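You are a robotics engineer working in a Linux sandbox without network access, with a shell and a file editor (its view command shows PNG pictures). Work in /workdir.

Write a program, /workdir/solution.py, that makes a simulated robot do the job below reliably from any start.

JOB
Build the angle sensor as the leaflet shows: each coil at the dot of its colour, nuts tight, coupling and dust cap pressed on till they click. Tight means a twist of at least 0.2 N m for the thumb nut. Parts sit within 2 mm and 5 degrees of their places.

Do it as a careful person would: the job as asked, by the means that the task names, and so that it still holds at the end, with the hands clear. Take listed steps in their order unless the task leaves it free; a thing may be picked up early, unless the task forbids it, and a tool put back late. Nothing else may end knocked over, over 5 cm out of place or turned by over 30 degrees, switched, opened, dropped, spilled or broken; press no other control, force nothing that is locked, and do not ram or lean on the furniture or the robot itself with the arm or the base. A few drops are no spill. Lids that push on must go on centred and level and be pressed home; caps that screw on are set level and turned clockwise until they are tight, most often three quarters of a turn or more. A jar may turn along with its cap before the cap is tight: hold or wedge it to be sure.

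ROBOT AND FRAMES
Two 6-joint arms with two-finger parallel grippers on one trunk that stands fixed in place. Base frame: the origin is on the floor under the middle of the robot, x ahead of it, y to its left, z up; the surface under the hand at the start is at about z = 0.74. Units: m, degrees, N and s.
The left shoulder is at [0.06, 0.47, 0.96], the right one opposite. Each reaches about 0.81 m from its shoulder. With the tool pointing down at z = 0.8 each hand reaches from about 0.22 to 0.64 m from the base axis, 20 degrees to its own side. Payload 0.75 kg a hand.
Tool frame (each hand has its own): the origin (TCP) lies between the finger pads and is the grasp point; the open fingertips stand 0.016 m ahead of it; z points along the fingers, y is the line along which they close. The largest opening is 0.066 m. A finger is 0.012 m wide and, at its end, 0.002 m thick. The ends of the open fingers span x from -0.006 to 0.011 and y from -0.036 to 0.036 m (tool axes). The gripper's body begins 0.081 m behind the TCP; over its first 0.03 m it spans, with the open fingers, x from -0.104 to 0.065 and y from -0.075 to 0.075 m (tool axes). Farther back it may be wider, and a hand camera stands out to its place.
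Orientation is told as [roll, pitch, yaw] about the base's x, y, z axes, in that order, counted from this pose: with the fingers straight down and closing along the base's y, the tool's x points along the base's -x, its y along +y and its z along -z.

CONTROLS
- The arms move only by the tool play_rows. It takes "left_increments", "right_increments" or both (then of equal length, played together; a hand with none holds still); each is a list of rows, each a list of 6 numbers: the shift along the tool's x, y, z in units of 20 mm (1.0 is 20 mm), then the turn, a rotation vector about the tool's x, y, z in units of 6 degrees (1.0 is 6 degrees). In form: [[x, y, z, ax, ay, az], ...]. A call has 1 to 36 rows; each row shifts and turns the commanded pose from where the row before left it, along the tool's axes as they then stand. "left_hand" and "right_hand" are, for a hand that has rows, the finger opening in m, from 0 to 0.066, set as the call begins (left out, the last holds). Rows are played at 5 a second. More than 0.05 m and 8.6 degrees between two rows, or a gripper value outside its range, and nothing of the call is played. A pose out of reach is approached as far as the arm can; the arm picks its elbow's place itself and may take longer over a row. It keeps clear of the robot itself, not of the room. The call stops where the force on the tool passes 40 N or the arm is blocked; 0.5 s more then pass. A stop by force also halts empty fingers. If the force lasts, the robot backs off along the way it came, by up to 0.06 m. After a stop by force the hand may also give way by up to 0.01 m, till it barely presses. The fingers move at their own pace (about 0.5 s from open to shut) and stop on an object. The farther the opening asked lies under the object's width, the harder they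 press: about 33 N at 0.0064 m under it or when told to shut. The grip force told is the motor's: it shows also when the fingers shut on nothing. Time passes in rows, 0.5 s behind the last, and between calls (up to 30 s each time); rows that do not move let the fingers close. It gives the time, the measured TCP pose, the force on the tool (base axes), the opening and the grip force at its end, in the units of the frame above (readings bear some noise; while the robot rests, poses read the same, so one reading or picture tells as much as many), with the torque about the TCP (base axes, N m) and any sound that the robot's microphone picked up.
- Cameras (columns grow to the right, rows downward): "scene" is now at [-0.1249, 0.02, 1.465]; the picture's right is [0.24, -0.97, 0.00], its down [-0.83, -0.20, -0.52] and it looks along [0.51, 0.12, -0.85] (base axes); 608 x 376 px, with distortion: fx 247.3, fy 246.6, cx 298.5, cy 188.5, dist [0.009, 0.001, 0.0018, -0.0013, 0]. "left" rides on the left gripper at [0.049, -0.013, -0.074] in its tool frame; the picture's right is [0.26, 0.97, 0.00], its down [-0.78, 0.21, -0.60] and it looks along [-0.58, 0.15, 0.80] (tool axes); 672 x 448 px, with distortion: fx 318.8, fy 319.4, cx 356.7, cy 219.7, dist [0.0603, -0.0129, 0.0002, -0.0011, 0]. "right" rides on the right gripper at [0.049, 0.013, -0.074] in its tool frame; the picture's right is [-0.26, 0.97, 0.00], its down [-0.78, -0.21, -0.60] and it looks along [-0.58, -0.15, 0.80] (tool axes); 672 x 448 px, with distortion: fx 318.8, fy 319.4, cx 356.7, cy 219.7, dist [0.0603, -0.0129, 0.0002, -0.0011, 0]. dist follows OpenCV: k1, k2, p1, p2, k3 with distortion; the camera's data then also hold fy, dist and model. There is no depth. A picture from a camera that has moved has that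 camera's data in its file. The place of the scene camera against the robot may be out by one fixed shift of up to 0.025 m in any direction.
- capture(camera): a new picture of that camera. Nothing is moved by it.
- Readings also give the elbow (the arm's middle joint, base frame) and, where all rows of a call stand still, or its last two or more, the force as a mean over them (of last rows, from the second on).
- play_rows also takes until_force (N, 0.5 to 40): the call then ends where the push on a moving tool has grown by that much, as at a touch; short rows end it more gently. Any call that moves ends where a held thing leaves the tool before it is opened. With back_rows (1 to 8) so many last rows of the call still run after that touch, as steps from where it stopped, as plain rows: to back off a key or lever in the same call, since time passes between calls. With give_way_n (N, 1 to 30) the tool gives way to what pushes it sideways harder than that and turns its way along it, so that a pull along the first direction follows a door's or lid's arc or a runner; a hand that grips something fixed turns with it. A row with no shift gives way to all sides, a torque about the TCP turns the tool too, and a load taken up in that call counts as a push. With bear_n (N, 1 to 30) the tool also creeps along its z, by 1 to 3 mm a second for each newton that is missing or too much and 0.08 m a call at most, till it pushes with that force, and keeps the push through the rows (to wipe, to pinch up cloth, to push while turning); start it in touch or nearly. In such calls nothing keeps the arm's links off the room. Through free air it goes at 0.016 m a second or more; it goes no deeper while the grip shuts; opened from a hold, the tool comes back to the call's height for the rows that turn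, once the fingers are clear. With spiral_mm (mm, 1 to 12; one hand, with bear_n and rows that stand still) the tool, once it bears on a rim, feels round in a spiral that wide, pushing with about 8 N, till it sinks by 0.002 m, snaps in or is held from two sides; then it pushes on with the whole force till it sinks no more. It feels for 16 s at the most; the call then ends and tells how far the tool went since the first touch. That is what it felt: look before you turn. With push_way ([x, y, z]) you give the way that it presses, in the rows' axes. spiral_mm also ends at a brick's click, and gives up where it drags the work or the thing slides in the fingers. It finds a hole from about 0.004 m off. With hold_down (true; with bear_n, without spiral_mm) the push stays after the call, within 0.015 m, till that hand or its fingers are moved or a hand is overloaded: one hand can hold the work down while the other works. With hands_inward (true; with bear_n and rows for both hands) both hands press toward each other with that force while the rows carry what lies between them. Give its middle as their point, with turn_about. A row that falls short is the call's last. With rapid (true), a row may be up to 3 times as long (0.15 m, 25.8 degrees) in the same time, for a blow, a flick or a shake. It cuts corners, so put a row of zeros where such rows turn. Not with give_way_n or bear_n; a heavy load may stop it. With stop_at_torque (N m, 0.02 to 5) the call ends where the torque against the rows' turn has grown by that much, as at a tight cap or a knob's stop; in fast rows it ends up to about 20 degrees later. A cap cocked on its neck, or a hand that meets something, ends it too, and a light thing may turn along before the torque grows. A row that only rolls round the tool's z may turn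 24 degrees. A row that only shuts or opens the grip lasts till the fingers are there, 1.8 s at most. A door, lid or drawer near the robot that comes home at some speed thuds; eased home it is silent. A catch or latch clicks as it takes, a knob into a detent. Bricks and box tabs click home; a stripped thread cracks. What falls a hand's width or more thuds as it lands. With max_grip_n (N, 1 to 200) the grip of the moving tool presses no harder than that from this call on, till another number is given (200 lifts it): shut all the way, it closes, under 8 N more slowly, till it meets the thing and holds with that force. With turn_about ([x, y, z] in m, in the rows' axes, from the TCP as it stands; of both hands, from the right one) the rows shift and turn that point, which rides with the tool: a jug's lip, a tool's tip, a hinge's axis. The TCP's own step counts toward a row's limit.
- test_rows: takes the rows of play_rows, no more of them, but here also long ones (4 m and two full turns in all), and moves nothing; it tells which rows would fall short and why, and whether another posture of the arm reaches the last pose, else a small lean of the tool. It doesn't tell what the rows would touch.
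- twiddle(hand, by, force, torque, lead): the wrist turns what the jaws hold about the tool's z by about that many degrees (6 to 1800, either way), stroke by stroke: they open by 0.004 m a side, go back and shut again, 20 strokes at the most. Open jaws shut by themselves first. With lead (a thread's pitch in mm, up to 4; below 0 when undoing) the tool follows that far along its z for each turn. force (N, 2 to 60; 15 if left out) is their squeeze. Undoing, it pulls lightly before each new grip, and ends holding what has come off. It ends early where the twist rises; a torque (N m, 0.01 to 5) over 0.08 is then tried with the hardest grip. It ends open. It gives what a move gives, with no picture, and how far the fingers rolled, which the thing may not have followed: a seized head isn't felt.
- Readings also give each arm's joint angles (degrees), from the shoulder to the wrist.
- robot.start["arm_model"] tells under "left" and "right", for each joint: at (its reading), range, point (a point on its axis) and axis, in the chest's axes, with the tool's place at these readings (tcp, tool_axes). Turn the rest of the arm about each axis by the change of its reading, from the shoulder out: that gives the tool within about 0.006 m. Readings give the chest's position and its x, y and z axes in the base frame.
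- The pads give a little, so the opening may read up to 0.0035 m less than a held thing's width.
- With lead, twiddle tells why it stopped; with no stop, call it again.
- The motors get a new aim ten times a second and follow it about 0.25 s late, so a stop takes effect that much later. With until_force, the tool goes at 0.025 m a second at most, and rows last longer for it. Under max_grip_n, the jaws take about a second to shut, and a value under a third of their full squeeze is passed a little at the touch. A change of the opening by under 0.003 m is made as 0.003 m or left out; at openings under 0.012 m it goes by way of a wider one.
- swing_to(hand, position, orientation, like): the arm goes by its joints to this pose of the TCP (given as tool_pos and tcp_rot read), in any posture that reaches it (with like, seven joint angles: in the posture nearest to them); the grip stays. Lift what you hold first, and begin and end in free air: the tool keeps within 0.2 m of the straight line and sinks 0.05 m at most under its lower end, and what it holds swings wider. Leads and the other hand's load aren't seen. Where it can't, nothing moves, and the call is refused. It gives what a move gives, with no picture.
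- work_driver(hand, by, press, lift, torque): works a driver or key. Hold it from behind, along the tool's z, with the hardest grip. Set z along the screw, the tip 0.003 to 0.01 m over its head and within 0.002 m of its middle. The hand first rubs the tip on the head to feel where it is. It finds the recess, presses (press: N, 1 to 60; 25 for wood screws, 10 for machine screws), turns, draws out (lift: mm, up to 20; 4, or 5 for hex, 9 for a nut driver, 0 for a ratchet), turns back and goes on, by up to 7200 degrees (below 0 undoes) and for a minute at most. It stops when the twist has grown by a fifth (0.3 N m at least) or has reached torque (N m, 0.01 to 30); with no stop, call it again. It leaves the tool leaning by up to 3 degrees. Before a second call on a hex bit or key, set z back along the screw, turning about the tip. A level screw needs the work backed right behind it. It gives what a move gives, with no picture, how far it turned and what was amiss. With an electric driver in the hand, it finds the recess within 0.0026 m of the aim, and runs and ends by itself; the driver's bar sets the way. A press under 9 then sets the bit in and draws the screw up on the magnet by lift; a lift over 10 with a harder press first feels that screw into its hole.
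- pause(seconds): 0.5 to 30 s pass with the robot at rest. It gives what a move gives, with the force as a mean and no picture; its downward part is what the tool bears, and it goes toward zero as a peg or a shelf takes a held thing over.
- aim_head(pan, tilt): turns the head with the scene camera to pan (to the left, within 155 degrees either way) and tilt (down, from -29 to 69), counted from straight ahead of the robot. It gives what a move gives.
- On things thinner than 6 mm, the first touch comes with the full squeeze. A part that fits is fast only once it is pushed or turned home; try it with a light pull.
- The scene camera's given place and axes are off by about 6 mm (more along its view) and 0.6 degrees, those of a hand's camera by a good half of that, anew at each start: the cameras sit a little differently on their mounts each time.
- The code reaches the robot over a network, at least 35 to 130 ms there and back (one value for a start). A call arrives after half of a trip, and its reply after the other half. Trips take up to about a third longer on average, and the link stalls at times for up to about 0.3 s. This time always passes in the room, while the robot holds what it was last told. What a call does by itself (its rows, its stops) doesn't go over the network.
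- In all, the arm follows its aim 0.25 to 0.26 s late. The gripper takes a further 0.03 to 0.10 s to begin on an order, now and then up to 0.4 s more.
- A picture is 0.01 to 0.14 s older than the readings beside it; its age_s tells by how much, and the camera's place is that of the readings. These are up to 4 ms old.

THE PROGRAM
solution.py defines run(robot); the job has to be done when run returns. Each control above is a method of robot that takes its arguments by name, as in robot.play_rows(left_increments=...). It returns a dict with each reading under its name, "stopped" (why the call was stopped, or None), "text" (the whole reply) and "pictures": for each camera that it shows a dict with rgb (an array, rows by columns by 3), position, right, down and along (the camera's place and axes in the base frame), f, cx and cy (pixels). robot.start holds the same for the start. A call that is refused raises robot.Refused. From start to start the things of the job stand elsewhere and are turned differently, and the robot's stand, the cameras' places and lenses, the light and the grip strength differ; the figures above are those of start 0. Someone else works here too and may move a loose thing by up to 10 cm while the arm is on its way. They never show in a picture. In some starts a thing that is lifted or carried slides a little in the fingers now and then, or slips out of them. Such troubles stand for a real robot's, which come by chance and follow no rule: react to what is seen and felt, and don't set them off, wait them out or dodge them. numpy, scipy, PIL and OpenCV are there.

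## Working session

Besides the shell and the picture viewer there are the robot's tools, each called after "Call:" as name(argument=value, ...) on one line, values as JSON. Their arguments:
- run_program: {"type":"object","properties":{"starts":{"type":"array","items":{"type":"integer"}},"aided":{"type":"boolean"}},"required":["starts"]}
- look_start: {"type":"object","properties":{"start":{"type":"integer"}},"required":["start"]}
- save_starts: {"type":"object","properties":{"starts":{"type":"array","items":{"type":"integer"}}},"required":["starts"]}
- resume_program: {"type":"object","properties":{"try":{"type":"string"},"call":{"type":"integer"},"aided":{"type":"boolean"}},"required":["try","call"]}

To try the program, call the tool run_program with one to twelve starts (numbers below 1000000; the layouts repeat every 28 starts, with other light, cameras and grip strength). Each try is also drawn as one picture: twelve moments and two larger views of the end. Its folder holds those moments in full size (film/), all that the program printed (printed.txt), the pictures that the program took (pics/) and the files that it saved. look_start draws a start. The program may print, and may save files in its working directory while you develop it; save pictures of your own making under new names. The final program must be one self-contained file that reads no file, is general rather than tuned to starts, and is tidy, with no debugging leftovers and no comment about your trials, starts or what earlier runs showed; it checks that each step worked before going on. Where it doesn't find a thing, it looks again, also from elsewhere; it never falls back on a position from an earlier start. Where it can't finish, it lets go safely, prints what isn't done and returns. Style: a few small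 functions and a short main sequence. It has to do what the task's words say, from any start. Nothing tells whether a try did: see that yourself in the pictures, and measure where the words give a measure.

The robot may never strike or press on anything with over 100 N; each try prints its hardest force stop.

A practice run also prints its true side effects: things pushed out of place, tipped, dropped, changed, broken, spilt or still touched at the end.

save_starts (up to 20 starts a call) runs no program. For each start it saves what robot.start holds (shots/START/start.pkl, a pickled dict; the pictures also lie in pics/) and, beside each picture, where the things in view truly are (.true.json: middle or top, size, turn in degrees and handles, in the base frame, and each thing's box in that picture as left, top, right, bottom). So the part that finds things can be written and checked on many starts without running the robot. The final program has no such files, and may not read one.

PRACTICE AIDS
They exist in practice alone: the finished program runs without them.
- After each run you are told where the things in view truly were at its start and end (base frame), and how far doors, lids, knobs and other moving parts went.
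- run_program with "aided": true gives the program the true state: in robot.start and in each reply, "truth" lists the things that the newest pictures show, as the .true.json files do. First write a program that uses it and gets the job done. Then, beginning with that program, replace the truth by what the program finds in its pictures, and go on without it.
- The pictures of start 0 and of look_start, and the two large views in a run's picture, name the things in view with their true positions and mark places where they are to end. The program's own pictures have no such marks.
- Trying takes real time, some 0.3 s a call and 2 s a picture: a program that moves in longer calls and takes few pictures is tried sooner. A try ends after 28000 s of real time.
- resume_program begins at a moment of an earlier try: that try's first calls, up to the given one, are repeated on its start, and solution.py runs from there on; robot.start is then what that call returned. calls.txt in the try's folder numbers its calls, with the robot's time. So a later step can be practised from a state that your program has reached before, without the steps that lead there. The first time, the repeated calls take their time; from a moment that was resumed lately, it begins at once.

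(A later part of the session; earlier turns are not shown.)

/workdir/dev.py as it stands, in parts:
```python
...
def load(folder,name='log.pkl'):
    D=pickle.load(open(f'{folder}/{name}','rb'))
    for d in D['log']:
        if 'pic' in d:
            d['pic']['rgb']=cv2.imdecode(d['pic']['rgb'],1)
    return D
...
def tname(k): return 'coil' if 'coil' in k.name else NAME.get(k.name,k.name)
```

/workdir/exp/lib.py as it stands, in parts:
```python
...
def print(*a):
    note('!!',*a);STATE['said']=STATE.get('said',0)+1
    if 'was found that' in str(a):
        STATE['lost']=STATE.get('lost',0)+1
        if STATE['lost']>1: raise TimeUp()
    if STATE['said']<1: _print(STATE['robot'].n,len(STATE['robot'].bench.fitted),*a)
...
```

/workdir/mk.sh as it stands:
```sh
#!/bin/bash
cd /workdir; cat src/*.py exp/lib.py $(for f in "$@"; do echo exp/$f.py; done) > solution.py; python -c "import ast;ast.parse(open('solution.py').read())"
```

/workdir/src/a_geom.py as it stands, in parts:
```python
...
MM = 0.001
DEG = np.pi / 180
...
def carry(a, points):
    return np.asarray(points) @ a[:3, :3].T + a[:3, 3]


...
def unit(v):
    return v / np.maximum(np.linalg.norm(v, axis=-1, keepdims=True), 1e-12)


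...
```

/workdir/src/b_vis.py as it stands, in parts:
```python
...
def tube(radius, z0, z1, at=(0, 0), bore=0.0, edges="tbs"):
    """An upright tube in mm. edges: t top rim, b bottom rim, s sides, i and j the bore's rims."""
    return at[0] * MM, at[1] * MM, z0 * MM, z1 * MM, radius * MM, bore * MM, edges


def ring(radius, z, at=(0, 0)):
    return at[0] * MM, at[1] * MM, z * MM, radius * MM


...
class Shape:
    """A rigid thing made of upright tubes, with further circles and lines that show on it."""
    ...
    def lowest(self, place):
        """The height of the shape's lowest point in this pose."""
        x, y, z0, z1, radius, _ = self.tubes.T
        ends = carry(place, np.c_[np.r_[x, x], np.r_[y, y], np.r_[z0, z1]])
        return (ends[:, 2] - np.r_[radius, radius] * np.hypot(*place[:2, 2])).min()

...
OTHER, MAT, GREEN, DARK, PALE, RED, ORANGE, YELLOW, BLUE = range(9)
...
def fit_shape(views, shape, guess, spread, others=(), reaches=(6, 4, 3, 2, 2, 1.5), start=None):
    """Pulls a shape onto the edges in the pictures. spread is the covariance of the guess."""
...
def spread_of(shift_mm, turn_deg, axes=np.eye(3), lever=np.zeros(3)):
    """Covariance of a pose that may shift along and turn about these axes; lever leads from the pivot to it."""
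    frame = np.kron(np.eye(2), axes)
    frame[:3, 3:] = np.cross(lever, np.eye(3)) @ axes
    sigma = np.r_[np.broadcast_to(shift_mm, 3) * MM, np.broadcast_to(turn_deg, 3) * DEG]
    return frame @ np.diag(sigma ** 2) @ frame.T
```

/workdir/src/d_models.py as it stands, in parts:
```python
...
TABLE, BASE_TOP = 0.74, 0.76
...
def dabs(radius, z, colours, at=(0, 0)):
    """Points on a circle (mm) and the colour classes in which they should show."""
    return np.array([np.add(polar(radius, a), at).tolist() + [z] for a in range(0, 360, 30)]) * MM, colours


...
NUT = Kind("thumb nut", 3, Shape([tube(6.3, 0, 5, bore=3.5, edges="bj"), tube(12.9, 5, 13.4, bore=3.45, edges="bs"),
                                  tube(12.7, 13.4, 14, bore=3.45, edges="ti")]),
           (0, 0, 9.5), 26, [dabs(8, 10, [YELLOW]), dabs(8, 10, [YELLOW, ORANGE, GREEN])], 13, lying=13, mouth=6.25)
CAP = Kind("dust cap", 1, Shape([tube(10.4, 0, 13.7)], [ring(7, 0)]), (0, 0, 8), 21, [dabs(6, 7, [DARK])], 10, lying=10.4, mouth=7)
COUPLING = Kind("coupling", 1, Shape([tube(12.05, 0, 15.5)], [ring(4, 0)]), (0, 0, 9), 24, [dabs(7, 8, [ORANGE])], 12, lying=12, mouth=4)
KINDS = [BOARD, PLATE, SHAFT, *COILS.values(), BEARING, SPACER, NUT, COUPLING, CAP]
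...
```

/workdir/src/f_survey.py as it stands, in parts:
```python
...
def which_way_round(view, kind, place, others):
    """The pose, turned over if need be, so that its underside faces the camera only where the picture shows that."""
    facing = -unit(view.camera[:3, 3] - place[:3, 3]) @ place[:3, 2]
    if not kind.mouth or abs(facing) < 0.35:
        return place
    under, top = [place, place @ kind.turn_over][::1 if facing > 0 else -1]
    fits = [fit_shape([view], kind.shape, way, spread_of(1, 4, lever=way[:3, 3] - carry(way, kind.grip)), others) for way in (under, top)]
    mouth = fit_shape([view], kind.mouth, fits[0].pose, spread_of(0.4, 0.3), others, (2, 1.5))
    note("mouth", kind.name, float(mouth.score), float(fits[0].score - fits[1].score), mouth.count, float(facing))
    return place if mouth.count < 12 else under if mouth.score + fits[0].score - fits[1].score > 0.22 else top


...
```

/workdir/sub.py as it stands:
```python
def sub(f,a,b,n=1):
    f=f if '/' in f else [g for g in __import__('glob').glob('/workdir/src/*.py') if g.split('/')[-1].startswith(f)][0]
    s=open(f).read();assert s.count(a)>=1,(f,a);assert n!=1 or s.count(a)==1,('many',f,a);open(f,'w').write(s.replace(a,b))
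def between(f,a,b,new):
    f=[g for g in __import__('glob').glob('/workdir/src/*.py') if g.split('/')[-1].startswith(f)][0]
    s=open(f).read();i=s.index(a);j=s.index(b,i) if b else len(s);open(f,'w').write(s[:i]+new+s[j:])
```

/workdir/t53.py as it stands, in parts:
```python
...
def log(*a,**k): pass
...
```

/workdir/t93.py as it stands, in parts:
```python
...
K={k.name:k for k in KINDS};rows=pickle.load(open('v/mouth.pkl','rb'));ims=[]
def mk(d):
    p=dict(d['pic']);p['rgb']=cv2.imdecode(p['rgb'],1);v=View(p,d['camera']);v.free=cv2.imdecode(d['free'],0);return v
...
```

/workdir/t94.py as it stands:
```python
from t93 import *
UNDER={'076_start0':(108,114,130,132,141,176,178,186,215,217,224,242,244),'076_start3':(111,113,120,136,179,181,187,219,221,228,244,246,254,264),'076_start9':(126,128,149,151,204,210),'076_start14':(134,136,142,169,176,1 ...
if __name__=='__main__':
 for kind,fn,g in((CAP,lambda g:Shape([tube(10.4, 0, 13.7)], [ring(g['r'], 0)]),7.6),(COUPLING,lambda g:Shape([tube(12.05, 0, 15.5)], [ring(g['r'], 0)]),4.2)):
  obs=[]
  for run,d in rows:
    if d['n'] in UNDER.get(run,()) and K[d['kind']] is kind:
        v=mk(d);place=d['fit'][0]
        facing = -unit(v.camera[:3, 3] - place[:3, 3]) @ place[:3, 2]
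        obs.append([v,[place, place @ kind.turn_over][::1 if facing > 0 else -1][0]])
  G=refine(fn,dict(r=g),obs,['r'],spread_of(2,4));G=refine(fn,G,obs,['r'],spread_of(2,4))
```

```bash
cd /workdir && cat > t95.py <<'E'
from t94 import *
for rc,ro in((7.3,4.2),(7.7,4.3)):
  CAP.shape=Shape([tube(10.4, 0, 13.7)], [ring(rc, 0)]);CAP.mouth=Shape([tube(rc, 0, 1, edges="b")])
  COUPLING.shape=Shape([tube(12.05, 0, 15.5)], [ring(ro, 0)]);COUPLING.mouth=Shape([tube(ro, 0, 1, edges="b")])
  out=[]
  for run,d in rows:
    place=d['fit'][0];kind=K[d['kind']]
    if kind is NUT and rc>7.5: continue
    v=mk(d)
    facing = -unit(v.camera[:3, 3] - place[:3, 3]) @ place[:3, 2]
    if abs(facing)<.35: continue
    under, top = [place, place @ kind.turn_over][::1 if facing > 0 else -1]
    fs=[fit_shape([v], kind.shape, p, spread_of(1, 4, lever=p[:3, 3] - carry(p, kind.grip))) for p in (under,top)]
    m=fit_shape([v], kind.mouth, fs[0].pose, spread_of(0.4, 0.3), (), (2, 1.5))
    bad=(run=='071_start131' and d['n']>780 or run=='075_start146' and d['n']>1080) and d['kind']=='thumb nut' or d['n'] in UNDER.get(run,())
    out.append((d['kind'],bad,round(m.score,2),round(fs[0].score-fs[1].score,2),round(abs(facing),2),run[-6:],d['n'],d['tag']))
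  for k in('thumb nut','dust cap','coupling'):
    O=sorted([o for o in out if o[0]==k],key=lambda o:-(o[2]+o[3]))
    for o in [o for o in O if o[1]][-4:]+[o for o in O if not o[1]][:3]: print(rc,*o)
E
python t95.py
```

```text
7.3 thumb nut True 0.42 -0.03 0.79 start3 113 loose
7.3 thumb nut True 0.39 -0.05 0.83 start3 111 loose
7.3 thumb nut True 0.41 -0.07 0.84 start0 130 loose
7.3 thumb nut True 0.35 -0.02 0.98 art131 865 loose
7.3 thumb nut False 0.32 -0.09 0.4 tart14 99 held
7.3 thumb nut False 0.22 -0.12 0.75 art150 525 held
7.3 thumb nut False 0.22 -0.16 0.9 art131 653 loose
7.3 dust cap True 0.49 -0.1 0.37 start9 126 loose
7.3 dust cap True 0.42 -0.15 0.94 start3 187 held
7.3 dust cap True 0.36 -0.18 0.94 tart14 142 held
7.3 dust cap True 0.33 -0.2 0.94 start0 186 held
7.3 dust cap False 0.05 -0.2 0.66 start3 176 loose
7.3 dust cap False 0.03 -0.21 0.72 art146 1180 loose
7.3 dust cap False 0.03 -0.22 0.86 art148 644 loose
7.3 coupling True 0.6 -0.07 0.94 tart14 200 held
7.3 coupling True 0.56 -0.07 0.94 start3 254 held
7.3 coupling True 0.58 -0.1 0.95 start0 224 held
7.3 coupling True 0.52 -0.13 0.98 start9 210 held
7.3 coupling False 0.17 -0.15 0.38 start0 205 held
7.3 coupling False 0.05 -0.11 0.38 tart14 210 loose
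7.3 coupling False 0.06 -0.12 0.38 start3 266 loose
7.7 dust cap True 0.4 -0.17 0.85 start0 178 loose
7.7 dust cap True 0.4 -0.19 0.84 start0 176 loose
7.7 dust cap True 0.3 -0.21 0.94 tart14 142 held
7.7 dust cap True 0.25 -0.27 0.94 start0 186 held
7.7 dust cap False 0.33 -0.33 0.39 start3 155 held
7.7 dust cap False 0.03 -0.21 0.66 start3 176 loose
7.7 dust cap False 0.03 -0.23 0.78 art150 782 loose
7.7 coupling True 0.64 -0.03 0.96 start3 228 held
7.7 coupling True 0.69 -0.09 0.95 start0 224 held
7.7 coupling True 0.59 -0.02 0.38 start3 264 loose
7.7 coupling True 0.49 -0.13 0.98 start9 210 held
7.7 coupling False 0.17 -0.16 0.38 start0 205 held
7.7 coupling False 0.07 -0.12 0.38 start3 266 loose
7.7 coupling False 0.04 -0.12 0.38 tart14 210 loose
```

```bash
cd /workdir && cat > ed.py <<'E'
from sub import *
sub('d','[ring(7, 0)]), (0, 0, 8), 21, [dabs(6, 7, [DARK])], 10, lying=10.4, mouth=7)','[ring(7.3, 0)]), (0, 0, 8), 21, [dabs(6, 7, [DARK])], 10,\n           lying=10.4, mouth=7.3)')
sub('d','[ring(4, 0)]), (0, 0, 9), 24, [dabs(7, 8, [ORANGE])], 12, lying=12, mouth=4)','[ring(4.2, 0)]), (0, 0, 9), 24, [dabs(7, 8, [ORANGE])], 12,\n                lying=12, mouth=4.2)')
sub('f','''    return place if mouth.count < 12 else under if mouth.score + fits[0].score - fits[1].score > 0.22 else top
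''','''    evidence = mouth.score + fits[0].score - fits[1].score
    if mouth.count < 12 or 0.05 < evidence < 0.27:
        return place
    return under if evidence > 0.05 else top
''')
E
python ed.py; cat > t97.py <<'E'
from t53 import *
K={k.name:k for k in KINDS};out={}
for run in sorted(glob.glob('runs/07[156]_*')+glob.glob('runs/067_*')):
    L=pickle.load(open(f'{run}/log.pkl','rb'))
    for d in L['log']:
        if d['tag']=='loose' and d['fit'][1]>.4:
            k=K[d['kind']];out.setdefault(tname(k),[]).append(((k.shape.lowest(d['fit'][0])-TABLE)/MM,run[5:],d['n'],int(np.arccos(np.clip(d['fit'][0][2,2],-1,1))/DEG)))
for k,O in out.items():
    z=np.array([o[0] for o in O]);print(k,len(z),np.percentile(z,[1,5,25,50,75]),[(round(o[0],1),)+o[1:] for o in sorted(O)[:3]])
E
python t97.py | sed 's/np.float64//g'; grep -c "in the way" runs/07[15]_*/notes.txt | grep -v ":0"
```

```text
ball bearing 90 [-3.57 -2.65 -1.55 -0.95 -0.32] [((-3.6), '071_start131', 470, 0), ((-3.6), '071_start131', 451, 0), ((-3.5), '067_start60', 495, 4)]
coil 265 [-2.05 -1.24 -0.29  0.65  5.81] [((-2.5), '067_start129', 227, 90), ((-2.5), '067_start125', 171, 0), ((-2.1), '071_start136', 218, 13)]
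magnet shaft 44 [-0.58 -0.32  0.7   1.09  1.46] [((-0.7), '075_start145', 272, 0), ((-0.4), '075_start149', 268, 89), ((-0.3), '075_start146', 267, 91)]
spacer 106 [-4.92 -2.95 -1.39 -0.52  0.01] [((-7.0), '075_start155', 482, 81), ((-5.0), '071_start133', 361, 84), ((-4.3), '071_start133', 302, 98)]
round circuit board 37 [-2.44 -1.36 -0.16  1.88  9.73] [((-2.9), '067_start60', 410, 0), ((-1.7), '067_start38', 425, 8), ((-1.3), '075_start144', 389, 0)]
end plate 40 [-1.71 -1.16 -0.2   0.16  1.22] [((-2.0), '067_start60', 465, 0), ((-1.3), '075_start151', 392, 0), ((-1.2), '071_start138', 489, 0)]
thumb nut 180 [-5.32 -3.03 -0.88 -0.14  0.62] [((-7.6), '071_start131', 867, 2), ((-5.4), '071_start131', 845, 0), ((-5.3), '071_start131', 865, 3)]
dust cap 49 [-2.63 -1.81 -1.06 -0.56  0.08] [((-3.0), '067_start122', 788, 1), ((-2.2), '067_start60', 759, 1), ((-1.8), '071_start138', 781, 0)]
shaft coupling 50 [-2.72 -1.94 -1.05 -0.52  0.02] [((-3.2), '071_start131', 964, 1), ((-2.2), '067_start38', 830, 0), ((-2.1), '071_start142', 808, 0)]
runs/071_start131/notes.txt:1
runs/071_start135/notes.txt:1
runs/075_start146/notes.txt:1
runs/075_start149/notes.txt:1
runs/075_start155/notes.txt:3
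```

```bash
cd /workdir && cp -r src src_old9 && ./mk.sh full && python -c "
from t53 import *
print('ok')"
```

```text
ok
```

Call:
run_program(starts=[153,156,157,158,159,160,162,163,164,165,166,167], aided=true)

```text
start 153: the program ran to its end; ended at 1339 s after 871 calls; force stops 0; side effects: none; picture: runs/077_start153/film.png
truly, at the start (base frame, m): coil middle [0.402, 0.198, 0.759], turned -98.0 degrees; coil middle [0.413, 0.442, 0.753], turned -162.0 degrees; coil middle [0.339, 0.253, 0.753], turned 145.0 degrees; coil middle [0.446, 0.188, 0.759], turned -90.0 degrees; coil middle [0.436, 0.275, 0.759], turned -98.0 degrees; coil middle [0.513, 0.43, 0.753], turned -76.0 degrees; ball bearing middle [0.565, 0.202, 0.745], turned -42.0 degrees; ball bearing middle [0.379, -0.177, 0.745], turned -136.0 degrees; magnet shaft middle [0.353, 0.323, 0.779], turned 56.0 degrees; spacer middle [0.561, 0.153, 0.759], turned 129.0 degrees; spacer middle [0.659, 0.34, 0.759], turned 178.0 degrees; spacer middle [0.616, 0.083, 0.759], turned 45.0 degrees; round circuit board middle [0.457, -0.296, 0.763], turned 173.0 degrees; end plate middle [0.641, -0.255, 0.751], turned 96.0 degrees; thumb nut middle [0.349, 0.048, 0.747], turned -45.0 degrees; thumb nut middle [0.401, 0.009, 0.747], turned -110.0 degrees
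truly, at the end (base frame, m): coil middle [0.485, 0.02, 0.773], turned 120.0 degrees; ball bearing middle [0.519, 0.0, 0.82], turned -33.0 degrees; magnet shaft middle [0.519, 0.0, 0.8], turned 102.0 degrees; spacer middle [0.489, -0.052, 0.779], turned 86.0 degrees; spacer middle [0.49, 0.052, 0.779], turned 22.0 degrees; round circuit board middle [0.519, 0.0, 0.811], turned -90.0 degrees; end plate middle [0.519, 0.0, 0.81], turned -90.0 degrees; thumb nut middle [0.58, 0.0, 0.818], turned 45.0 degrees; thumb nut middle [0.49, 0.052, 0.818], turned 25.0 degrees; thumb nut middle [0.49, -0.052, 0.818], turned 96.0 degrees; shaft coupling middle [0.519, 0.0, 0.838], turned -49.0 degrees; dust cap middle [0.474, 0.0, 0.821], turned -120.0 degrees
fitted 19 cpu 91 rss [343, 253]

start 156: the program ran to its end; ended at 1362 s after 821 calls; force stops 0; side effects: none; picture: runs/077_start156/film.png
truly, at the start (base frame, m): coil middle [0.552, 0.205, 0.753], turned -176.0 degrees; coil middle [0.334, 0.35, 0.753], turned 31.0 degrees; coil middle [0.358, 0.143, 0.753], turned -49.0 degrees; coil middle [0.47, 0.252, 0.759], turned 81.0 degrees; coil middle [0.354, 0.248, 0.757], turned 18.0 degrees; coil middle [0.441, 0.323, 0.759], turned -105.0 degrees; ball bearing middle [0.482, 0.435, 0.745], turned 114.0 degrees; ball bearing middle [0.654, 0.06, 0.745], turned -59.0 degrees; magnet shaft middle [0.579, 0.386, 0.779], turned 24.0 degrees; spacer middle [0.653, 0.117, 0.759], turned 89.0 degrees; spacer middle [0.725, 0.306, 0.759], turned -64.0 degrees; spacer middle [0.555, 0.249, 0.759], turned 150.0 degrees; round circuit board middle [0.491, -0.377, 0.753], turned 71.0 degrees; end plate middle [0.685, -0.289, 0.751], turned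 -174.0 degrees; thumb nut middle [0.346, 0.069, 0.747], turned -81.0 degrees; thumb nut middle [0.407, 0.07, 0.747], turned -177.0 degrees
truly, at the end (base frame, m): ball bearing middle [0.52, 0.05, 0.821], turned -58.0 degrees; spacer middle [0.489, 0.102, 0.779], turned 50.0 degrees; spacer middle [0.49, -0.002, 0.779], turned -106.0 degrees; round circuit board middle [0.52, 0.05, 0.811], turned -90.0 degrees; end plate middle [0.52, 0.05, 0.81], turned -90.0 degrees; thumb nut middle [0.58, 0.05, 0.818], turned -18.0 degrees; thumb nut middle [0.49, 0.102, 0.818], turned 26.0 degrees; thumb nut middle [0.49, -0.002, 0.818], turned 11.0 degrees; shaft coupling middle [0.52, 0.05, 0.838], turned -172.0 degrees; dust cap middle [0.475, 0.05, 0.821], turned -148.0 degrees
fitted 19 cpu 94 rss [342, 263]

start 157: the program ran to its end; ended at 1227 s after 749 calls; force stops 0; side effects: none; picture: runs/077_start157/film.png
truly, at the start (base frame, m): coil middle [0.395, 0.325, 0.752], turned 84.0 degrees; coil middle [0.329, 0.29, 0.759], turned -167.0 degrees; coil middle [0.253, 0.238, 0.756], turned 107.0 degrees; coil middle [0.287, 0.169, 0.753], turned -170.0 degrees; coil middle [0.223, 0.349, 0.753], turned 14.0 degrees; coil middle [0.302, 0.424, 0.753], turned 65.0 degrees; ball bearing middle [0.437, 0.218, 0.745], turned 99.0 degrees; ball bearing middle [0.549, -0.051, 0.745], turned -133.0 degrees; magnet shaft middle [0.469, 0.421, 0.779], turned -5.0 degrees; spacer middle [0.581, 0.197, 0.759], turned 179.0 degrees; spacer middle [0.561, 0.053, 0.759], turned -9.0 degrees; spacer middle [0.598, 0.411, 0.759], turned -148.0 degrees; round circuit board middle [0.322, -0.241, 0.763], turned 138.0 degrees; end plate middle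 [0.53, -0.269, 0.751], turned 106.0 degrees; thumb nut middle [0.239, 0.166, 0.747], turned -149.0 degrees; thumb nut middle [0.278, 0.095, 0.747], turned 64.0 degrees
truly, at the end (base frame, m): ball bearing middle [0.42, 0.05, 0.821], turned -120.0 degrees; round circuit board middle [0.42, 0.05, 0.811], turned -90.0 degrees; end plate middle [0.42, 0.05, 0.81], turned -90.0 degrees; thumb nut middle [0.39, 0.102, 0.818], turned 58.0 degrees; thumb nut middle [0.48, 0.05, 0.818], turned 110.0 degrees; thumb nut middle [0.39, -0.002, 0.818], turned -158.0 degrees; shaft coupling middle [0.42, 0.05, 0.838], turned 90.0 degrees; dust cap middle [0.375, 0.05, 0.821], turned -109.0 degrees
fitted 19 cpu 95 rss [346, 250]

start 158: the program ran to its end; ended at 1266 s after 766 calls; force stops 0; side effects: none; picture: runs/077_start158/film.png
truly, at the start (base frame, m): coil middle [0.453, 0.312, 0.753], turned -48.0 degrees; coil middle [0.308, 0.457, 0.753], turned 79.0 degrees; coil middle [0.29, 0.231, 0.753], turned -114.0 degrees; coil middle [0.493, 0.258, 0.753], turned -91.0 degrees; coil middle [0.365, 0.252, 0.759], turned -88.0 degrees; coil middle [0.409, 0.392, 0.756], turned 73.0 degrees; ball bearing middle [0.599, 0.161, 0.745], turned -88.0 degrees; ball bearing middle [0.478, 0.195, 0.745], turned -12.0 degrees; magnet shaft middle [0.329, 0.171, 0.779], turned -114.0 degrees; spacer middle [0.605, 0.387, 0.759], turned -5.0 degrees; spacer middle [0.624, -0.02, 0.759], turned -109.0 degrees; spacer middle [0.568, -0.114, 0.759], turned 109.0 degrees; round circuit board middle [0.358, -0.335, 0.759], turned -79.0 degrees; end plate middle [0.59, -0.313, 0.751], turned 106.0 degrees; thumb nut middle [0.279, 0.083, 0.747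], turned 106.0 degrees; thumb nut middle [0.329, 0.11, 0.747], turned 22.0 degrees
truly, at the end (base frame, m): ball bearing middle [0.469, 0.05, 0.82], turned -104.0 degrees; spacer middle [0.44, -0.002, 0.779], turned 126.0 degrees; round circuit board middle [0.47, 0.05, 0.811], turned -90.0 degrees; end plate middle [0.47, 0.05, 0.81], turned -90.0 degrees; thumb nut middle [0.44, -0.002, 0.818], turned -119.0 degrees; thumb nut middle [0.53, 0.05, 0.818], turned -155.0 degrees; thumb nut middle [0.44, 0.102, 0.818], turned -94.0 degrees; shaft coupling middle [0.469, 0.05, 0.838], turned 21.0 degrees; dust cap middle [0.425, 0.05, 0.821], turned 52.0 degrees
fitted 19 cpu 72 rss [341, 263]

start 159: the program ran to its end; ended at 1270 s after 823 calls; force stops 0; side effects: none; picture: runs/077_start159/film.png
truly, at the start (base frame, m): coil middle [0.469, 0.339, 0.759], turned 124.0 degrees; coil middle [0.421, 0.33, 0.759], turned -106.0 degrees; coil middle [0.354, 0.19, 0.753], turned 176.0 degrees; coil middle [0.561, 0.283, 0.753], turned -87.0 degrees; coil middle [0.335, 0.271, 0.753], turned 166.0 degrees; coil middle [0.414, 0.375, 0.759], turned -101.0 degrees; ball bearing middle [0.632, 0.446, 0.745], turned 74.0 degrees; ball bearing middle [0.419, -0.078, 0.745], turned 82.0 degrees; magnet shaft middle [0.58, 0.519, 0.779], turned -88.0 degrees; spacer middle [0.616, 0.33, 0.765], turned -49.0 degrees; spacer middle [0.527, 0.246, 0.759], turned 63.0 degrees; spacer middle [0.521, 0.469, 0.759], turned 4.0 degrees; round circuit board middle [0.406, -0.223, 0.763], turned -165.0 degrees; end plate middle [0.696, -0.127, 0.751], turned -104.0 degrees; thumb nut middle [0.387, 0.124, 0.747], turned 129.0 degrees; thumb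 nut middle [0.358, 0.062, 0.747], turned 137.0 degrees
truly, at the end (base frame, m): ball bearing middle [0.52, 0.1, 0.821], turned 118.0 degrees; spacer middle [0.49, 0.048, 0.779], turned 119.0 degrees; round circuit board middle [0.52, 0.1, 0.811], turned -90.0 degrees; end plate middle [0.52, 0.1, 0.81], turned -90.0 degrees; thumb nut middle [0.58, 0.1, 0.818], turned 34.0 degrees; thumb nut middle [0.49, 0.048, 0.818], turned -71.0 degrees; thumb nut middle [0.49, 0.152, 0.818], turned 90.0 degrees; shaft coupling middle [0.52, 0.1, 0.838], turned -148.0 degrees; dust cap middle [0.475, 0.1, 0.821], turned 161.0 degrees
fitted 19 cpu 77 rss [328, 246]

start 160: the program ran to its end; ended at 1255 s after 742 calls; force stops 0; side effects: none; picture: runs/077_start160/film.png
truly, at the start (base frame, m): coil middle [0.326, 0.268, 0.759], turned -23.0 degrees; coil middle [0.355, 0.495, 0.753], turned 2.0 degrees; coil middle [0.249, 0.234, 0.756], turned 26.0 degrees; coil middle [0.301, 0.194, 0.756], turned -150.0 degrees; coil middle [0.243, 0.323, 0.753], turned -168.0 degrees; coil middle [0.404, 0.39, 0.753], turned 48.0 degrees; ball bearing middle [0.493, -0.105, 0.745], turned 142.0 degrees; ball bearing middle [0.356, -0.353, 0.745], turned -68.0 degrees; magnet shaft middle [0.484, 0.429, 0.779], turned 39.0 degrees; spacer middle [0.433, 0.206, 0.759], turned 171.0 degrees; spacer middle [0.466, 0.195, 0.759], turned -146.0 degrees; spacer middle [0.292, -0.039, 0.759], turned -159.0 degrees; round circuit board middle [0.301, -0.244, 0.763], turned 146.0 degrees; end plate middle [0.523, -0.315, 0.751], turned -80.0 degrees; thumb nut middle [0.214, 0.12, 0.747], turned -99.0 degrees; thumb nut middle [0.279, 0.146, 0.747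], turned -120.0 degrees
truly, at the end (base frame, m): ball bearing middle [0.419, 0.051, 0.82], turned -155.0 degrees; spacer middle [0.39, -0.002, 0.779], turned 140.0 degrees; round circuit board middle [0.42, 0.051, 0.811], turned -90.0 degrees; end plate middle [0.42, 0.051, 0.81], turned -90.0 degrees; thumb nut middle [0.39, 0.102, 0.818], turned 155.0 degrees; thumb nut middle [0.48, 0.05, 0.818], turned -4.0 degrees; thumb nut middle [0.39, -0.002, 0.818], turned 70.0 degrees; shaft coupling middle [0.419, 0.051, 0.838], turned 154.0 degrees; dust cap middle [0.375, 0.051, 0.821], turned 32.0 degrees
fitted 19 cpu 76 rss [327, 246]

start 162: the program ran to its end; ended at 1196 s after 734 calls; force stops 0; side effects: none; picture: runs/077_start162/film.png
truly, at the start (base frame, m): coil middle [0.383, 0.386, 0.759], turned -83.0 degrees; coil middle [0.434, 0.533, 0.753], turned -75.0 degrees; coil middle [0.34, 0.288, 0.759], turned -90.0 degrees; coil middle [0.435, 0.309, 0.756], turned -74.0 degrees; coil middle [0.384, 0.322, 0.759], turned 27.0 degrees; coil middle [0.407, 0.458, 0.752], turned 174.0 degrees; ball bearing middle [0.631, 0.461, 0.745], turned -32.0 degrees; ball bearing middle [0.458, -0.291, 0.745], turned -98.0 degrees; magnet shaft middle [0.51, 0.27, 0.779], turned 10.0 degrees; spacer middle [0.345, 0.188, 0.759], turned 93.0 degrees; spacer middle [0.597, 0.118, 0.759], turned -95.0 degrees; spacer middle [0.48, -0.077, 0.759], turned -56.0 degrees; round circuit board middle [0.367, -0.236, 0.764], turned 4.0 degrees; end plate middle [0.646, -0.191, 0.751], turned -170.0 degrees; thumb nut middle [0.396, 0.247, 0.747], turned -71.0 degrees; thumb nut middle [0.298, 0.073, 0.747], turned 122.0 degrees
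truly, at the end (base frame, m): coil middle [0.435, 0.08, 0.773], turned 3.0 degrees; ball bearing middle [0.47, 0.1, 0.821], turned -130.0 degrees; spacer middle [0.44, 0.048, 0.779], turned -115.0 degrees; spacer middle [0.44, 0.152, 0.779], turned -70.0 degrees; round circuit board middle [0.47, 0.1, 0.811], turned -90.0 degrees; end plate middle [0.47, 0.1, 0.81], turned -90.0 degrees; thumb nut middle [0.44, 0.048, 0.818], turned 110.0 degrees; thumb nut middle [0.44, 0.152, 0.818], turned 61.0 degrees; thumb nut middle [0.53, 0.1, 0.818], turned -11.0 degrees; shaft coupling middle [0.47, 0.1, 0.838], turned -75.0 degrees; dust cap middle [0.425, 0.1, 0.821], turned -71.0 degrees
fitted 19 cpu 79 rss [345, 260]

start 163: the program ran to its end; ended at 1854 s after 1193 calls; force stops 0; side effects: none; picture: runs/077_start163/film.png
truly, at the start (base frame, m): coil middle [0.499, 0.324, 0.752], turned 85.0 degrees; coil middle [0.444, 0.487, 0.753], turned -151.0 degrees; coil middle [0.354, 0.184, 0.753], turned 54.0 degrees; coil middle [0.43, 0.254, 0.759], turned 165.0 degrees; coil middle [0.366, 0.236, 0.759], turned 169.0 degrees; coil middle [0.403, 0.338, 0.759], turned 144.0 degrees; ball bearing middle [0.532, 0.374, 0.745], turned -35.0 degrees; ball bearing middle [0.342, -0.128, 0.745], turned 175.0 degrees; magnet shaft middle [0.451, 0.185, 0.779], turned 52.0 degrees; spacer middle [0.669, 0.303, 0.746], turned 93.0 degrees; spacer middle [0.66, 0.089, 0.759], turned -48.0 degrees; spacer middle [0.543, 0.195, 0.759], turned -16.0 degrees; round circuit board middle [0.39, -0.286, 0.763], turned 110.0 degrees; end plate middle [0.685, -0.29, 0.751], turned -37.0 degrees; thumb nut middle [0.337, 0.089, 0.747], turned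 -82.0 degrees; thumb nut middle [0.329, -0.045, 0.747], turned -28.0 degrees
truly, at the end (base frame, m): coil middle [0.52, 0.09, 0.773], turned -136.0 degrees; coil middle [0.485, 0.07, 0.773], turned 55.0 degrees; coil middle [0.485, 0.03, 0.773], turned 86.0 degrees; ball bearing middle [0.52, 0.05, 0.821], turned -124.0 degrees; magnet shaft middle [0.52, 0.05, 0.8], turned -44.0 degrees; spacer middle [0.489, 0.102, 0.779], turned -36.0 degrees; spacer middle [0.49, -0.002, 0.779], turned -81.0 degrees; round circuit board middle [0.52, 0.05, 0.811], turned -90.0 degrees; end plate middle [0.52, 0.05, 0.81], turned -90.0 degrees; thumb nut middle [0.49, -0.002, 0.818], turned 41.0 degrees; thumb nut middle [0.58, 0.05, 0.818], turned 103.0 degrees; thumb nut middle [0.49, 0.102, 0.818], turned 36.0 degrees; shaft coupling middle [0.52, 0.05, 0.838], turned 57.0 degrees; dust cap middle [0.475, 0.05, 0.821], turned -108.0 degrees
fitted 19 cpu 106 rss [340, 264]

start 164: the program ran to its end; ended at 1302 s after 855 calls; force stops 0; side effects: none; picture: runs/077_start164/film.png
truly, at the start (base frame, m): coil middle [0.309, 0.303, 0.759], turned -107.0 degrees; coil middle [0.305, 0.48, 0.753], turned -128.0 degrees; coil middle [0.25, 0.207, 0.756], turned -32.0 degrees; coil middle [0.333, 0.225, 0.759], turned -151.0 degrees; coil middle [0.247, 0.342, 0.753], turned 100.0 degrees; coil middle [0.458, 0.4, 0.753], turned 158.0 degrees; ball bearing middle [0.542, 0.143, 0.745], turned 105.0 degrees; ball bearing middle [0.294, -0.145, 0.745], turned -27.0 degrees; magnet shaft middle [0.259, 0.084, 0.779], turned 77.0 degrees; spacer middle [0.288, 0.435, 0.759], turned 88.0 degrees; spacer middle [0.478, 0.197, 0.759],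 turned 134.0 degrees; spacer middle [0.507, 0.413, 0.759], turned -5.0 degrees; round circuit board middle [0.347, -0.315, 0.76], turned 105.0 degrees; end plate middle [0.613, -0.24, 0.751], turned -50.0 degrees; thumb nut middle [0.241, 0.157, 0.747], turned 136.0 degrees; thumb nut middle [0.296, 0.01, 0.747], turned -154.0 degrees
truly, at the end (base frame, m): ball bearing middle [0.42, 0.05, 0.821], turned -142.0 degrees; magnet shaft middle [0.42, 0.05, 0.8], turned 57.0 degrees; spacer middle [0.39, 0.102, 0.779], turned -39.0 degrees; round circuit board middle [0.42, 0.05, 0.811], turned -90.0 degrees; end plate middle [0.42, 0.05, 0.81], turned -90.0 degrees; thumb nut middle [0.39, -0.002, 0.818], turned 72.0 degrees; thumb nut middle [0.48, 0.05, 0.818], turned -139.0 degrees; thumb nut middle [0.39, 0.102, 0.818], turned -108.0 degrees; shaft coupling middle [0.42, 0.05, 0.838], turned -149.0 degrees; dust cap middle [0.375, 0.05, 0.821], turned -120.0 degrees
fitted 19 cpu 88 rss [361, 278]

start 165: the program ran to its end; ended at 1298 s after 802 calls; force stops 0; side effects: none; picture: runs/077_start165/film.png
truly, at the start (base frame, m): coil middle [0.322, 0.316, 0.759], turned -57.0 degrees; coil middle [0.264, 0.345, 0.759], turned -177.0 degrees; coil middle [0.237, 0.174, 0.753], turned -106.0 degrees; coil middle [0.305, 0.238, 0.759], turned -97.0 degrees; coil middle [0.263, 0.3, 0.759], turned -79.0 degrees; coil middle [0.325, 0.434, 0.753], turned 80.0 degrees; ball bearing middle [0.569, 0.019, 0.745], turned 145.0 degrees; ball bearing middle [0.265, -0.117, 0.745], turned -87.0 degrees; magnet shaft middle [0.397, 0.347, 0.779], turned 108.0 degrees; spacer middle [0.602, 0.285, 0.759], turned -61.0 degrees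; spacer middle [0.582, 0.246, 0.759], turned 31.0 degrees; spacer middle [0.436, 0.219, 0.759], turned -76.0 degrees; round circuit board middle [0.317, -0.216, 0.763], turned -49.0 degrees; end plate middle [0.515, -0.163, 0.751], turned 0.0 degrees; thumb nut middle [0.236, 0.089, 0.747], turned -126.0 degrees; thumb nut middle [0.298, 0.079, 0.747], turned 166.0 degrees
truly, at the end (base frame, m): ball bearing middle [0.42, 0.05, 0.82], turned 142.0 degrees; round circuit board middle [0.42, 0.05, 0.811], turned -90.0 degrees; end plate middle [0.42, 0.05, 0.81], turned -90.0 degrees; thumb nut middle [0.39, 0.102, 0.818], turned -11.0 degrees; thumb nut middle [0.48, 0.05, 0.818], turned 48.0 degrees; thumb nut middle [0.39, -0.002, 0.818], turned 117.0 degrees; shaft coupling middle [0.42, 0.05, 0.838], turned 119.0 degrees; dust cap middle [0.375, 0.05, 0.821], turned 13.0 degrees
fitted 19 cpu 102 rss [355, 268]

start 166: the program ran to its end; ended at 1231 s after 786 calls; force stops 0; side effects: none; picture: runs/077_start166/film.png
truly, at the start (base frame, m): coil middle [0.393, 0.43, 0.759], turned 97.0 degrees; coil middle [0.44, 0.523, 0.753], turned -130.0 degrees; coil middle [0.357, 0.303, 0.756], turned 54.0 degrees; coil middle [0.433, 0.297, 0.756], turned -22.0 degrees; coil middle [0.346, 0.416, 0.753], turned -14.0 degrees; coil middle [0.582, 0.505, 0.753], turned 25.0 degrees; ball bearing middle [0.696, 0.267, 0.745], turned 179.0 degrees; ball bearing middle [0.656, 0.159, 0.745], turned -27.0 degrees; magnet shaft middle [0.486, 0.365, 0.779], turned 51.0 degrees; spacer middle [0.691, 0.384, 0.759], turned 101.0 degrees; spacer middle [0.543, 0.295, 0.759], turned 169.0 degrees; spacer middle [0.645, 0.525,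 0.759], turned 44.0 degrees; round circuit board middle [0.434, -0.14, 0.763], turned -175.0 degrees; end plate middle [0.627, -0.081, 0.751], turned -88.0 degrees; thumb nut middle [0.395, 0.201, 0.747], turned -138.0 degrees; thumb nut middle [0.392, 0.151, 0.747], turned -163.0 degrees
truly, at the end (base frame, m): coil middle [0.485, 0.13, 0.773], turned 134.0 degrees; ball bearing middle [0.52, 0.15, 0.82], turned 175.0 degrees; spacer middle [0.49, 0.098, 0.779], turned -26.0 degrees; round circuit board middle [0.52, 0.15, 0.811], turned -90.0 degrees; end plate middle [0.52, 0.151, 0.81], turned -90.0 degrees; thumb nut middle [0.49, 0.202, 0.818], turned 9.0 degrees; thumb nut middle [0.49, 0.098, 0.818], turned -137.0 degrees; thumb nut middle [0.58, 0.15, 0.818], turned 173.0 degrees; shaft coupling middle [0.52, 0.15, 0.838], turned -58.0 degrees; dust cap middle [0.475, 0.151, 0.821], turned -49.0 degrees
fitted 19 cpu 98 rss [317, 226]

start 167: the program ran to its end; ended at 1381 s after 872 calls; force stops 0; side effects: none; picture: runs/077_start167/film.png
truly, at the start (base frame, m): coil middle [0.424, 0.245, 0.759], turned -103.0 degrees; coil middle [0.322, 0.369, 0.753], turned -168.0 degrees; coil middle [0.398, 0.163, 0.753], turned -33.0 degrees; coil middle [0.477, 0.193, 0.753], turned -97.0 degrees; coil middle [0.422, 0.335, 0.759], turned -113.0 degrees; coil middle [0.362, 0.426, 0.753], turned -103.0 degrees; ball bearing middle [0.593, 0.407, 0.745], turned -85.0 degrees; ball bearing middle [0.65, 0.102, 0.745], turned 160.0 degrees; magnet shaft middle [0.542, 0.469, 0.779], turned -24.0 degrees; spacer middle [0.566, 0.164, 0.759], turned 115.0 degrees; spacer middle [0.609, 0.184, 0.759], turned -99.0 degrees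; spacer middle [0.505, -0.122, 0.759], turned -37.0 degrees; round circuit board middle [0.389, -0.282, 0.763], turned 42.0 degrees; end plate middle [0.596, -0.331, 0.751], turned 178.0 degrees; thumb nut middle [0.377, 0.072, 0.747], turned 77.0 degrees; thumb nut middle [0.312, 0.115, 0.747], turned -103.0 degrees
truly, at the end (base frame, m): coil middle [0.485, 0.03, 0.773], turned -136.0 degrees; ball bearing middle [0.52, 0.05, 0.821], turned 148.0 degrees; spacer middle [0.49, 0.102, 0.779], turned -123.0 degrees; spacer middle [0.49, -0.002, 0.779], turned -78.0 degrees; round circuit board middle [0.52, 0.05, 0.811], turned -90.0 degrees; end plate middle [0.52, 0.05, 0.81], turned -90.0 degrees; thumb nut middle [0.49, -0.002, 0.818], turned 175.0 degrees; thumb nut middle [0.58, 0.05, 0.818], turned -16.0 degrees; thumb nut middle [0.49, 0.102, 0.818], turned 157.0 degrees; shaft coupling middle [0.52, 0.05, 0.838], turned 150.0 degrees; dust cap middle [0.475, 0.051, 0.821], turned 113.0 degrees
fitted 19 cpu 78 rss [295, 232]
```

```bash
cd /workdir; cat sm.sh; for d in runs/077_*; do echo "## $d"; grep '!!\|STOP' $d/notes.txt | cut -c1-130; done; cat t90.py; cat final.py
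```

```text
#!/bin/bash
# sm.sh RUN : summary of troubles
for d in /workdir/runs/$1_*; do echo "== $(basename $d) $(( ($(stat -c %Y $d/printed.txt) - $(stat -c %Y $d/solution.py))/60 )) min: $(grep ===== $d/notes.txt | awk '{if(p)printf "%d ",$1-p;p=$1}')"; awk '/=====/{k=$3} /!!/{n=$1;$1="";$2="";s=k":"$0; c[s]++; if(c[s]==1){o[++m]=s;f[s]=n}} END{for(i=1;i<=m;i++)print "   ",f[o[i]],c[o[i]]"x",o[i]}' $d/notes.txt | sed 's/Trying again: //' | cut -c1-90; done
## runs/077_start153
238 STOP stopped in row 5 (left hand): the held thing left the tool; the commanded pose is now the measured one
238 !! Trying again: the part slipped out of the fingers
## runs/077_start156
## runs/077_start157
629 STOP stopped in row 5 (left hand): the held thing left the tool; the commanded pose is now the measured one
629 !! Trying again: the part slipped out of the fingers
## runs/077_start158
## runs/077_start159
## runs/077_start160
## runs/077_start162
## runs/077_start163
141 STOP stopped in row 5 (left hand): the held thing left the tool; the commanded pose is now the measured one
141 !! Trying again: the part slipped out of the fingers
221 !! Trying again: the fingers did not close on the blue coil
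259 STOP stopped in row 5 (left hand): the held thing left the tool; the commanded pose is now the measured one
259 !! Trying again: the part slipped out of the fingers
539 !! BASE MOVED
550 !! Trying again: something is in the way of the fingers
612 STOP stopped in row 5 (left hand): the held thing left the tool; the commanded pose is now the measured one
612 !! Trying again: the part slipped out of the fingers
655 !! Trying again: the thumb nut has turned too far in the fingers
795 !! BASE MOVED
918 !! Trying again: something is in the way of the fingers
926 STOP stopped in row 5 (left hand): the held thing left the tool; the commanded pose is now the measured one
926 !! Trying again: the part slipped out of the fingers
## runs/077_start164
## runs/077_start165
99 STOP stopped in row 6 (right hand): the held thing left the tool; the commanded pose is now the measured one
99 !! Trying again: the part slipped out of the fingers
318 !! Trying again: the magnet shaft does not show between the fingers
319 STOP stopped in row 1 (left hand): the held thing left the tool; the commanded pose is now the measured one
319 !! Trying again: the part slipped out of the fingers
533 !! Trying again: the fingers did not close on the thumb nut
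## runs/077_start166
## runs/077_start167
218 !! BASE MOVED
417 !! BASE MOVED
import glob,re,numpy as np
for f in sorted(glob.glob('runs/07[15]_*/notes.txt')+glob.glob('runs/068_*/notes.txt')):
    seqs=[];cur=None
    for l in open(f):
        if '=====' in l: cur=[];seqs.append(cur)
        m=re.search(r'stroke (\d+) \[(.*?),(.*?),(.*?)\] tq (\S+) (\(.*\))?',l)
        if m: cur.append((int(m[1]),np.hypot(float(m[2]),float(m[3])),float(m[5]),eval(m[6])[1] if m[6] else 0))
    for s in seqs:
        if s:
            a=np.array(s);t=a[:,2];dy=-((np.diff(a[:,3])+180)%360-180)
            print(f[5:17],len(s),int(a[-1,0]),'p25 %.2f med %.2f'%(np.percentile(t,25),np.median(t)),'earlymax %.2f'%t[:-6].max(),t[-5:],'dyaw',dy[-4:].astype(int),'off %.1f %.1f'%(a[1:-4,1].max(),a[-4:,1].max()))
import ast,glob,re
s=''.join(open(f).read() for f in sorted(glob.glob('/workdir/src/*.py')))
s=''.join(l for l in s.splitlines(True) if not re.match(r'\s+(log|note|note_\w+)\(',l))
ast.parse(s);open('/workdir/solution.py','w').write(s);print(len(s.splitlines()),'lines; longest',max(map(len,s.splitlines())))
```

```bash
cd /workdir && sed "s#glob.glob('runs/07\[15\]_\*/notes.txt')+glob.glob('runs/068_\*/notes.txt')#glob.glob('runs/077_*/notes.txt')#" t90.py > t90b.py && python t90b.py; ls runs/077_start163 runs/077_start163/film | grep -v '^ck' | head -40; cat > ends.py <<'E'
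import cv2,glob,sys,numpy as np
ims=[]
for d in sorted(glob.glob(f'runs/{sys.argv[1]}_*')):
    f=sorted(g for g in glob.glob(d+'/pics/*.png') if 'scene' not in g)[-1]
    im=cv2.resize(cv2.imread(f),None,fx=.7,fy=.7,interpolation=cv2.INTER_AREA);cv2.putText(im,d[-8:],(5,20),0,.7,(0,0,255),2);ims.append(im)
w=3;ims+=[0*ims[0]]*(-len(ims)%w)
cv2.imwrite('v/a.png',np.vstack([np.hstack(ims[k:k+w]) for k in range(0,len(ims),w)]))
E
python ends.py 077
```

```text
077_start153 41 2104 p25 -0.08 med -0.06 earlymax 0.05 [0.17 0.1  0.25 0.18 0.3 ] dyaw [1 7 1 8] off 1.8 1.6
077_start153 24 2052 p25 0.03 med 0.04 earlymax 0.09 [0.1  0.22 0.21 0.31 0.48] dyaw [0 0 0 0] off 2.8 1.4
077_start153 26 2060 p25 0.06 med 0.08 earlymax 0.13 [0.08 0.09 0.2  0.3  0.48] dyaw [11 10  9  8] off 1.0 1.1
077_start156 35 2060 p25 -0.04 med -0.02 earlymax 0.05 [0.05 0.03 0.06 0.16 0.38] dyaw [10 10  9  8] off 1.8 1.3
077_start156 30 2020 p25 0.00 med 0.02 earlymax 0.06 [0.19 0.41 0.17 0.13 0.34] dyaw [0 0 0 0] off 2.4 2.5
077_start156 19 2052 p25 0.08 med 0.11 earlymax 0.16 [0.14 0.18 0.2  0.32 0.48] dyaw [11 10  9  9] off 1.9 0.5
077_start157 26 2060 p25 0.02 med 0.06 earlymax 0.11 [0.14 0.24 0.24 0.4  0.35] dyaw [8 9 9 6] off 1.4 1.5
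077_start157 18 2052 p25 0.08 med 0.10 earlymax 0.12 [0.05 0.16 0.23 0.37 0.49] dyaw [0 0 0 0] off 1.6 0.9
077_start157 19 2052 p25 0.06 med 0.08 earlymax 0.10 [0.09 0.05 0.19 0.33 0.4 ] dyaw [12 12 10  9] off 1.4 1.1
077_start158 29 2060 p25 -0.01 med 0.05 earlymax 0.10 [0.04 0.15 0.27 0.3  0.36] dyaw [8 9 0 8] off 1.8 1.2
077_start158 23 2044 p25 0.04 med 0.08 earlymax 0.18 [0.13 0.07 0.18 0.31 0.44] dyaw [13 11 12 10] off 2.0 1.2
077_start158 18 2052 p25 0.03 med 0.08 earlymax 0.14 [0.05 0.04 0.13 0.25 0.47] dyaw [0 0 0 0] off 1.3 0.7
077_start159 39 2172 p25 -0.01 med 0.04 earlymax 0.15 [0.15 0.21 0.19 0.26 0.43] dyaw [12  5  1  8] off 2.3 2.8
077_start159 28 2092 p25 0.06 med 0.08 earlymax 0.13 [0.27 0.34 0.21 0.37 0.45] dyaw [3 0 2 8] off 2.0 1.3
077_start159 17 2040 p25 0.05 med 0.07 earlymax 0.13 [0.05 0.14 0.15 0.32 0.45] dyaw [0 0 0 0] off 1.8 1.7
077_start160 27 2084 p25 0.03 med 0.06 earlymax 0.11 [0.19 0.31 0.16 0.35 0.4 ] dyaw [10  1  4  6] off 3.8 1.0
077_start160 19 2060 p25 0.09 med 0.12 earlymax 0.13 [0.14 0.13 0.33 0.44 0.43] dyaw [0 0 0 0] off 1.8 0.6
077_start160 17 2040 p25 0.10 med 0.11 earlymax 0.13 [0.1  0.14 0.26 0.42 0.44] dyaw [12 12 11  6] off 1.6 1.0
077_start162 25 2060 p25 0.03 med 0.07 earlymax 0.12 [0.13 0.26 0.21 0.33 0.41] dyaw [0 0 0 0] off 2.0 1.8
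077_start162 18 2052 p25 0.07 med 0.10 earlymax 0.12 [0.11 0.15 0.22 0.31 0.52] dyaw [12 12 12  9] off 1.8 0.7
077_start162 18 2052 p25 0.08 med 0.10 earlymax 0.14 [0.11 0.1  0.2  0.39 0.52] dyaw [11 12 12 10] off 1.2 1.1
077_start163 40 2080 p25 -0.05 med -0.03 earlymax 0.08 [0.14 0.2  0.04 0.28 0.31] dyaw [8 0 4 4] off 1.5 1.3
077_start163 29 2056 p25 -0.01 med 0.00 earlymax 0.14 [0.06 0.19 0.31 0.09 0.3 ] dyaw [12  7  0  0] off 1.5 1.3
077_start163 39 2112 p25 0.05 med 0.10 earlymax 0.26 [0.32 0.23 0.38 0.21 0.35] dyaw [0 0 0 0] off 3.0 1.6
077_start164 62 2076 p25 0.06 med 0.08 earlymax 0.15 [0.17 0.19 0.17 0.31 0.48] dyaw [4 4 6 9] off 1.6 0.8
077_start164 20 2072 p25 0.09 med 0.11 earlymax 0.16 [0.13 0.18 0.27 0.41 0.43] dyaw [11 10  9  6] off 1.9 0.6
077_start164 26 2108 p25 0.09 med 0.13 earlymax 0.20 [0.31 0.46 0.27 0.27 0.42] dyaw [0 0 0 0] off 1.3 1.0
077_start165 27 2084 p25 0.06 med 0.08 earlymax 0.18 [0.26 0.33 0.37 0.24 0.44] dyaw [12  9  0  0] off 1.6 1.2
077_start165 17 2040 p25 0.07 med 0.09 earlymax 0.11 [0.06 0.13 0.27 0.39 0.51] dyaw [0 0 0 0] off 1.6 2.1
077_start165 19 2060 p25 0.09 med 0.10 earlymax 0.13 [0.1  0.11 0.2  0.34 0.46] dyaw [12 12 11  6] off 1.7 1.5
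077_start166 30 2060 p25 0.03 med 0.05 earlymax 0.09 [0.2  0.31 0.12 0.37 0.34] dyaw [0 0 0 0] off 1.3 1.3
077_start166 19 2060 p25 0.09 med 0.10 earlymax 0.14 [0.09 0.13 0.31 0.48 0.48] dyaw [12 12  9  5] off 1.4 1.0
077_start166 20 2052 p25 0.08 med 0.11 earlymax 0.14 [0.07 0.15 0.29 0.36 0.5 ] dyaw [12 11  9  8] off 1.6 0.7
077_start167 36 2076 p25 -0.03 med -0.01 earlymax 0.11 [-0.03  0.03  0.11  0.26  0.34] dyaw [11 11  9  8] off 2.5 2.4
077_start167 32 2092 p25 -0.03 med 0.00 earlymax 0.08 [0.16 0.17 0.13 0.26 0.32] dyaw [1 4 3 8] off 3.0 3.2
077_start167 26 2116 p25 0.01 med 0.06 earlymax 0.24 [0.12 0.17 0.3  0.14 0.38] dyaw [0 0 0 0] off 2.0 2.8
runs/077_start163:
calls.txt
film
film.png
log.pkl
notes.txt
pics
printed.txt
solution.py

runs/077_start163/film:
00_0s.png
01_62s.png
02_105s.png
03_183s.png
04_284s.png
05_440s.png
06_612s.png
07_846s.png
08_1044s.png
09_1287s.png
10_1508s.png
11_1854s.png
```

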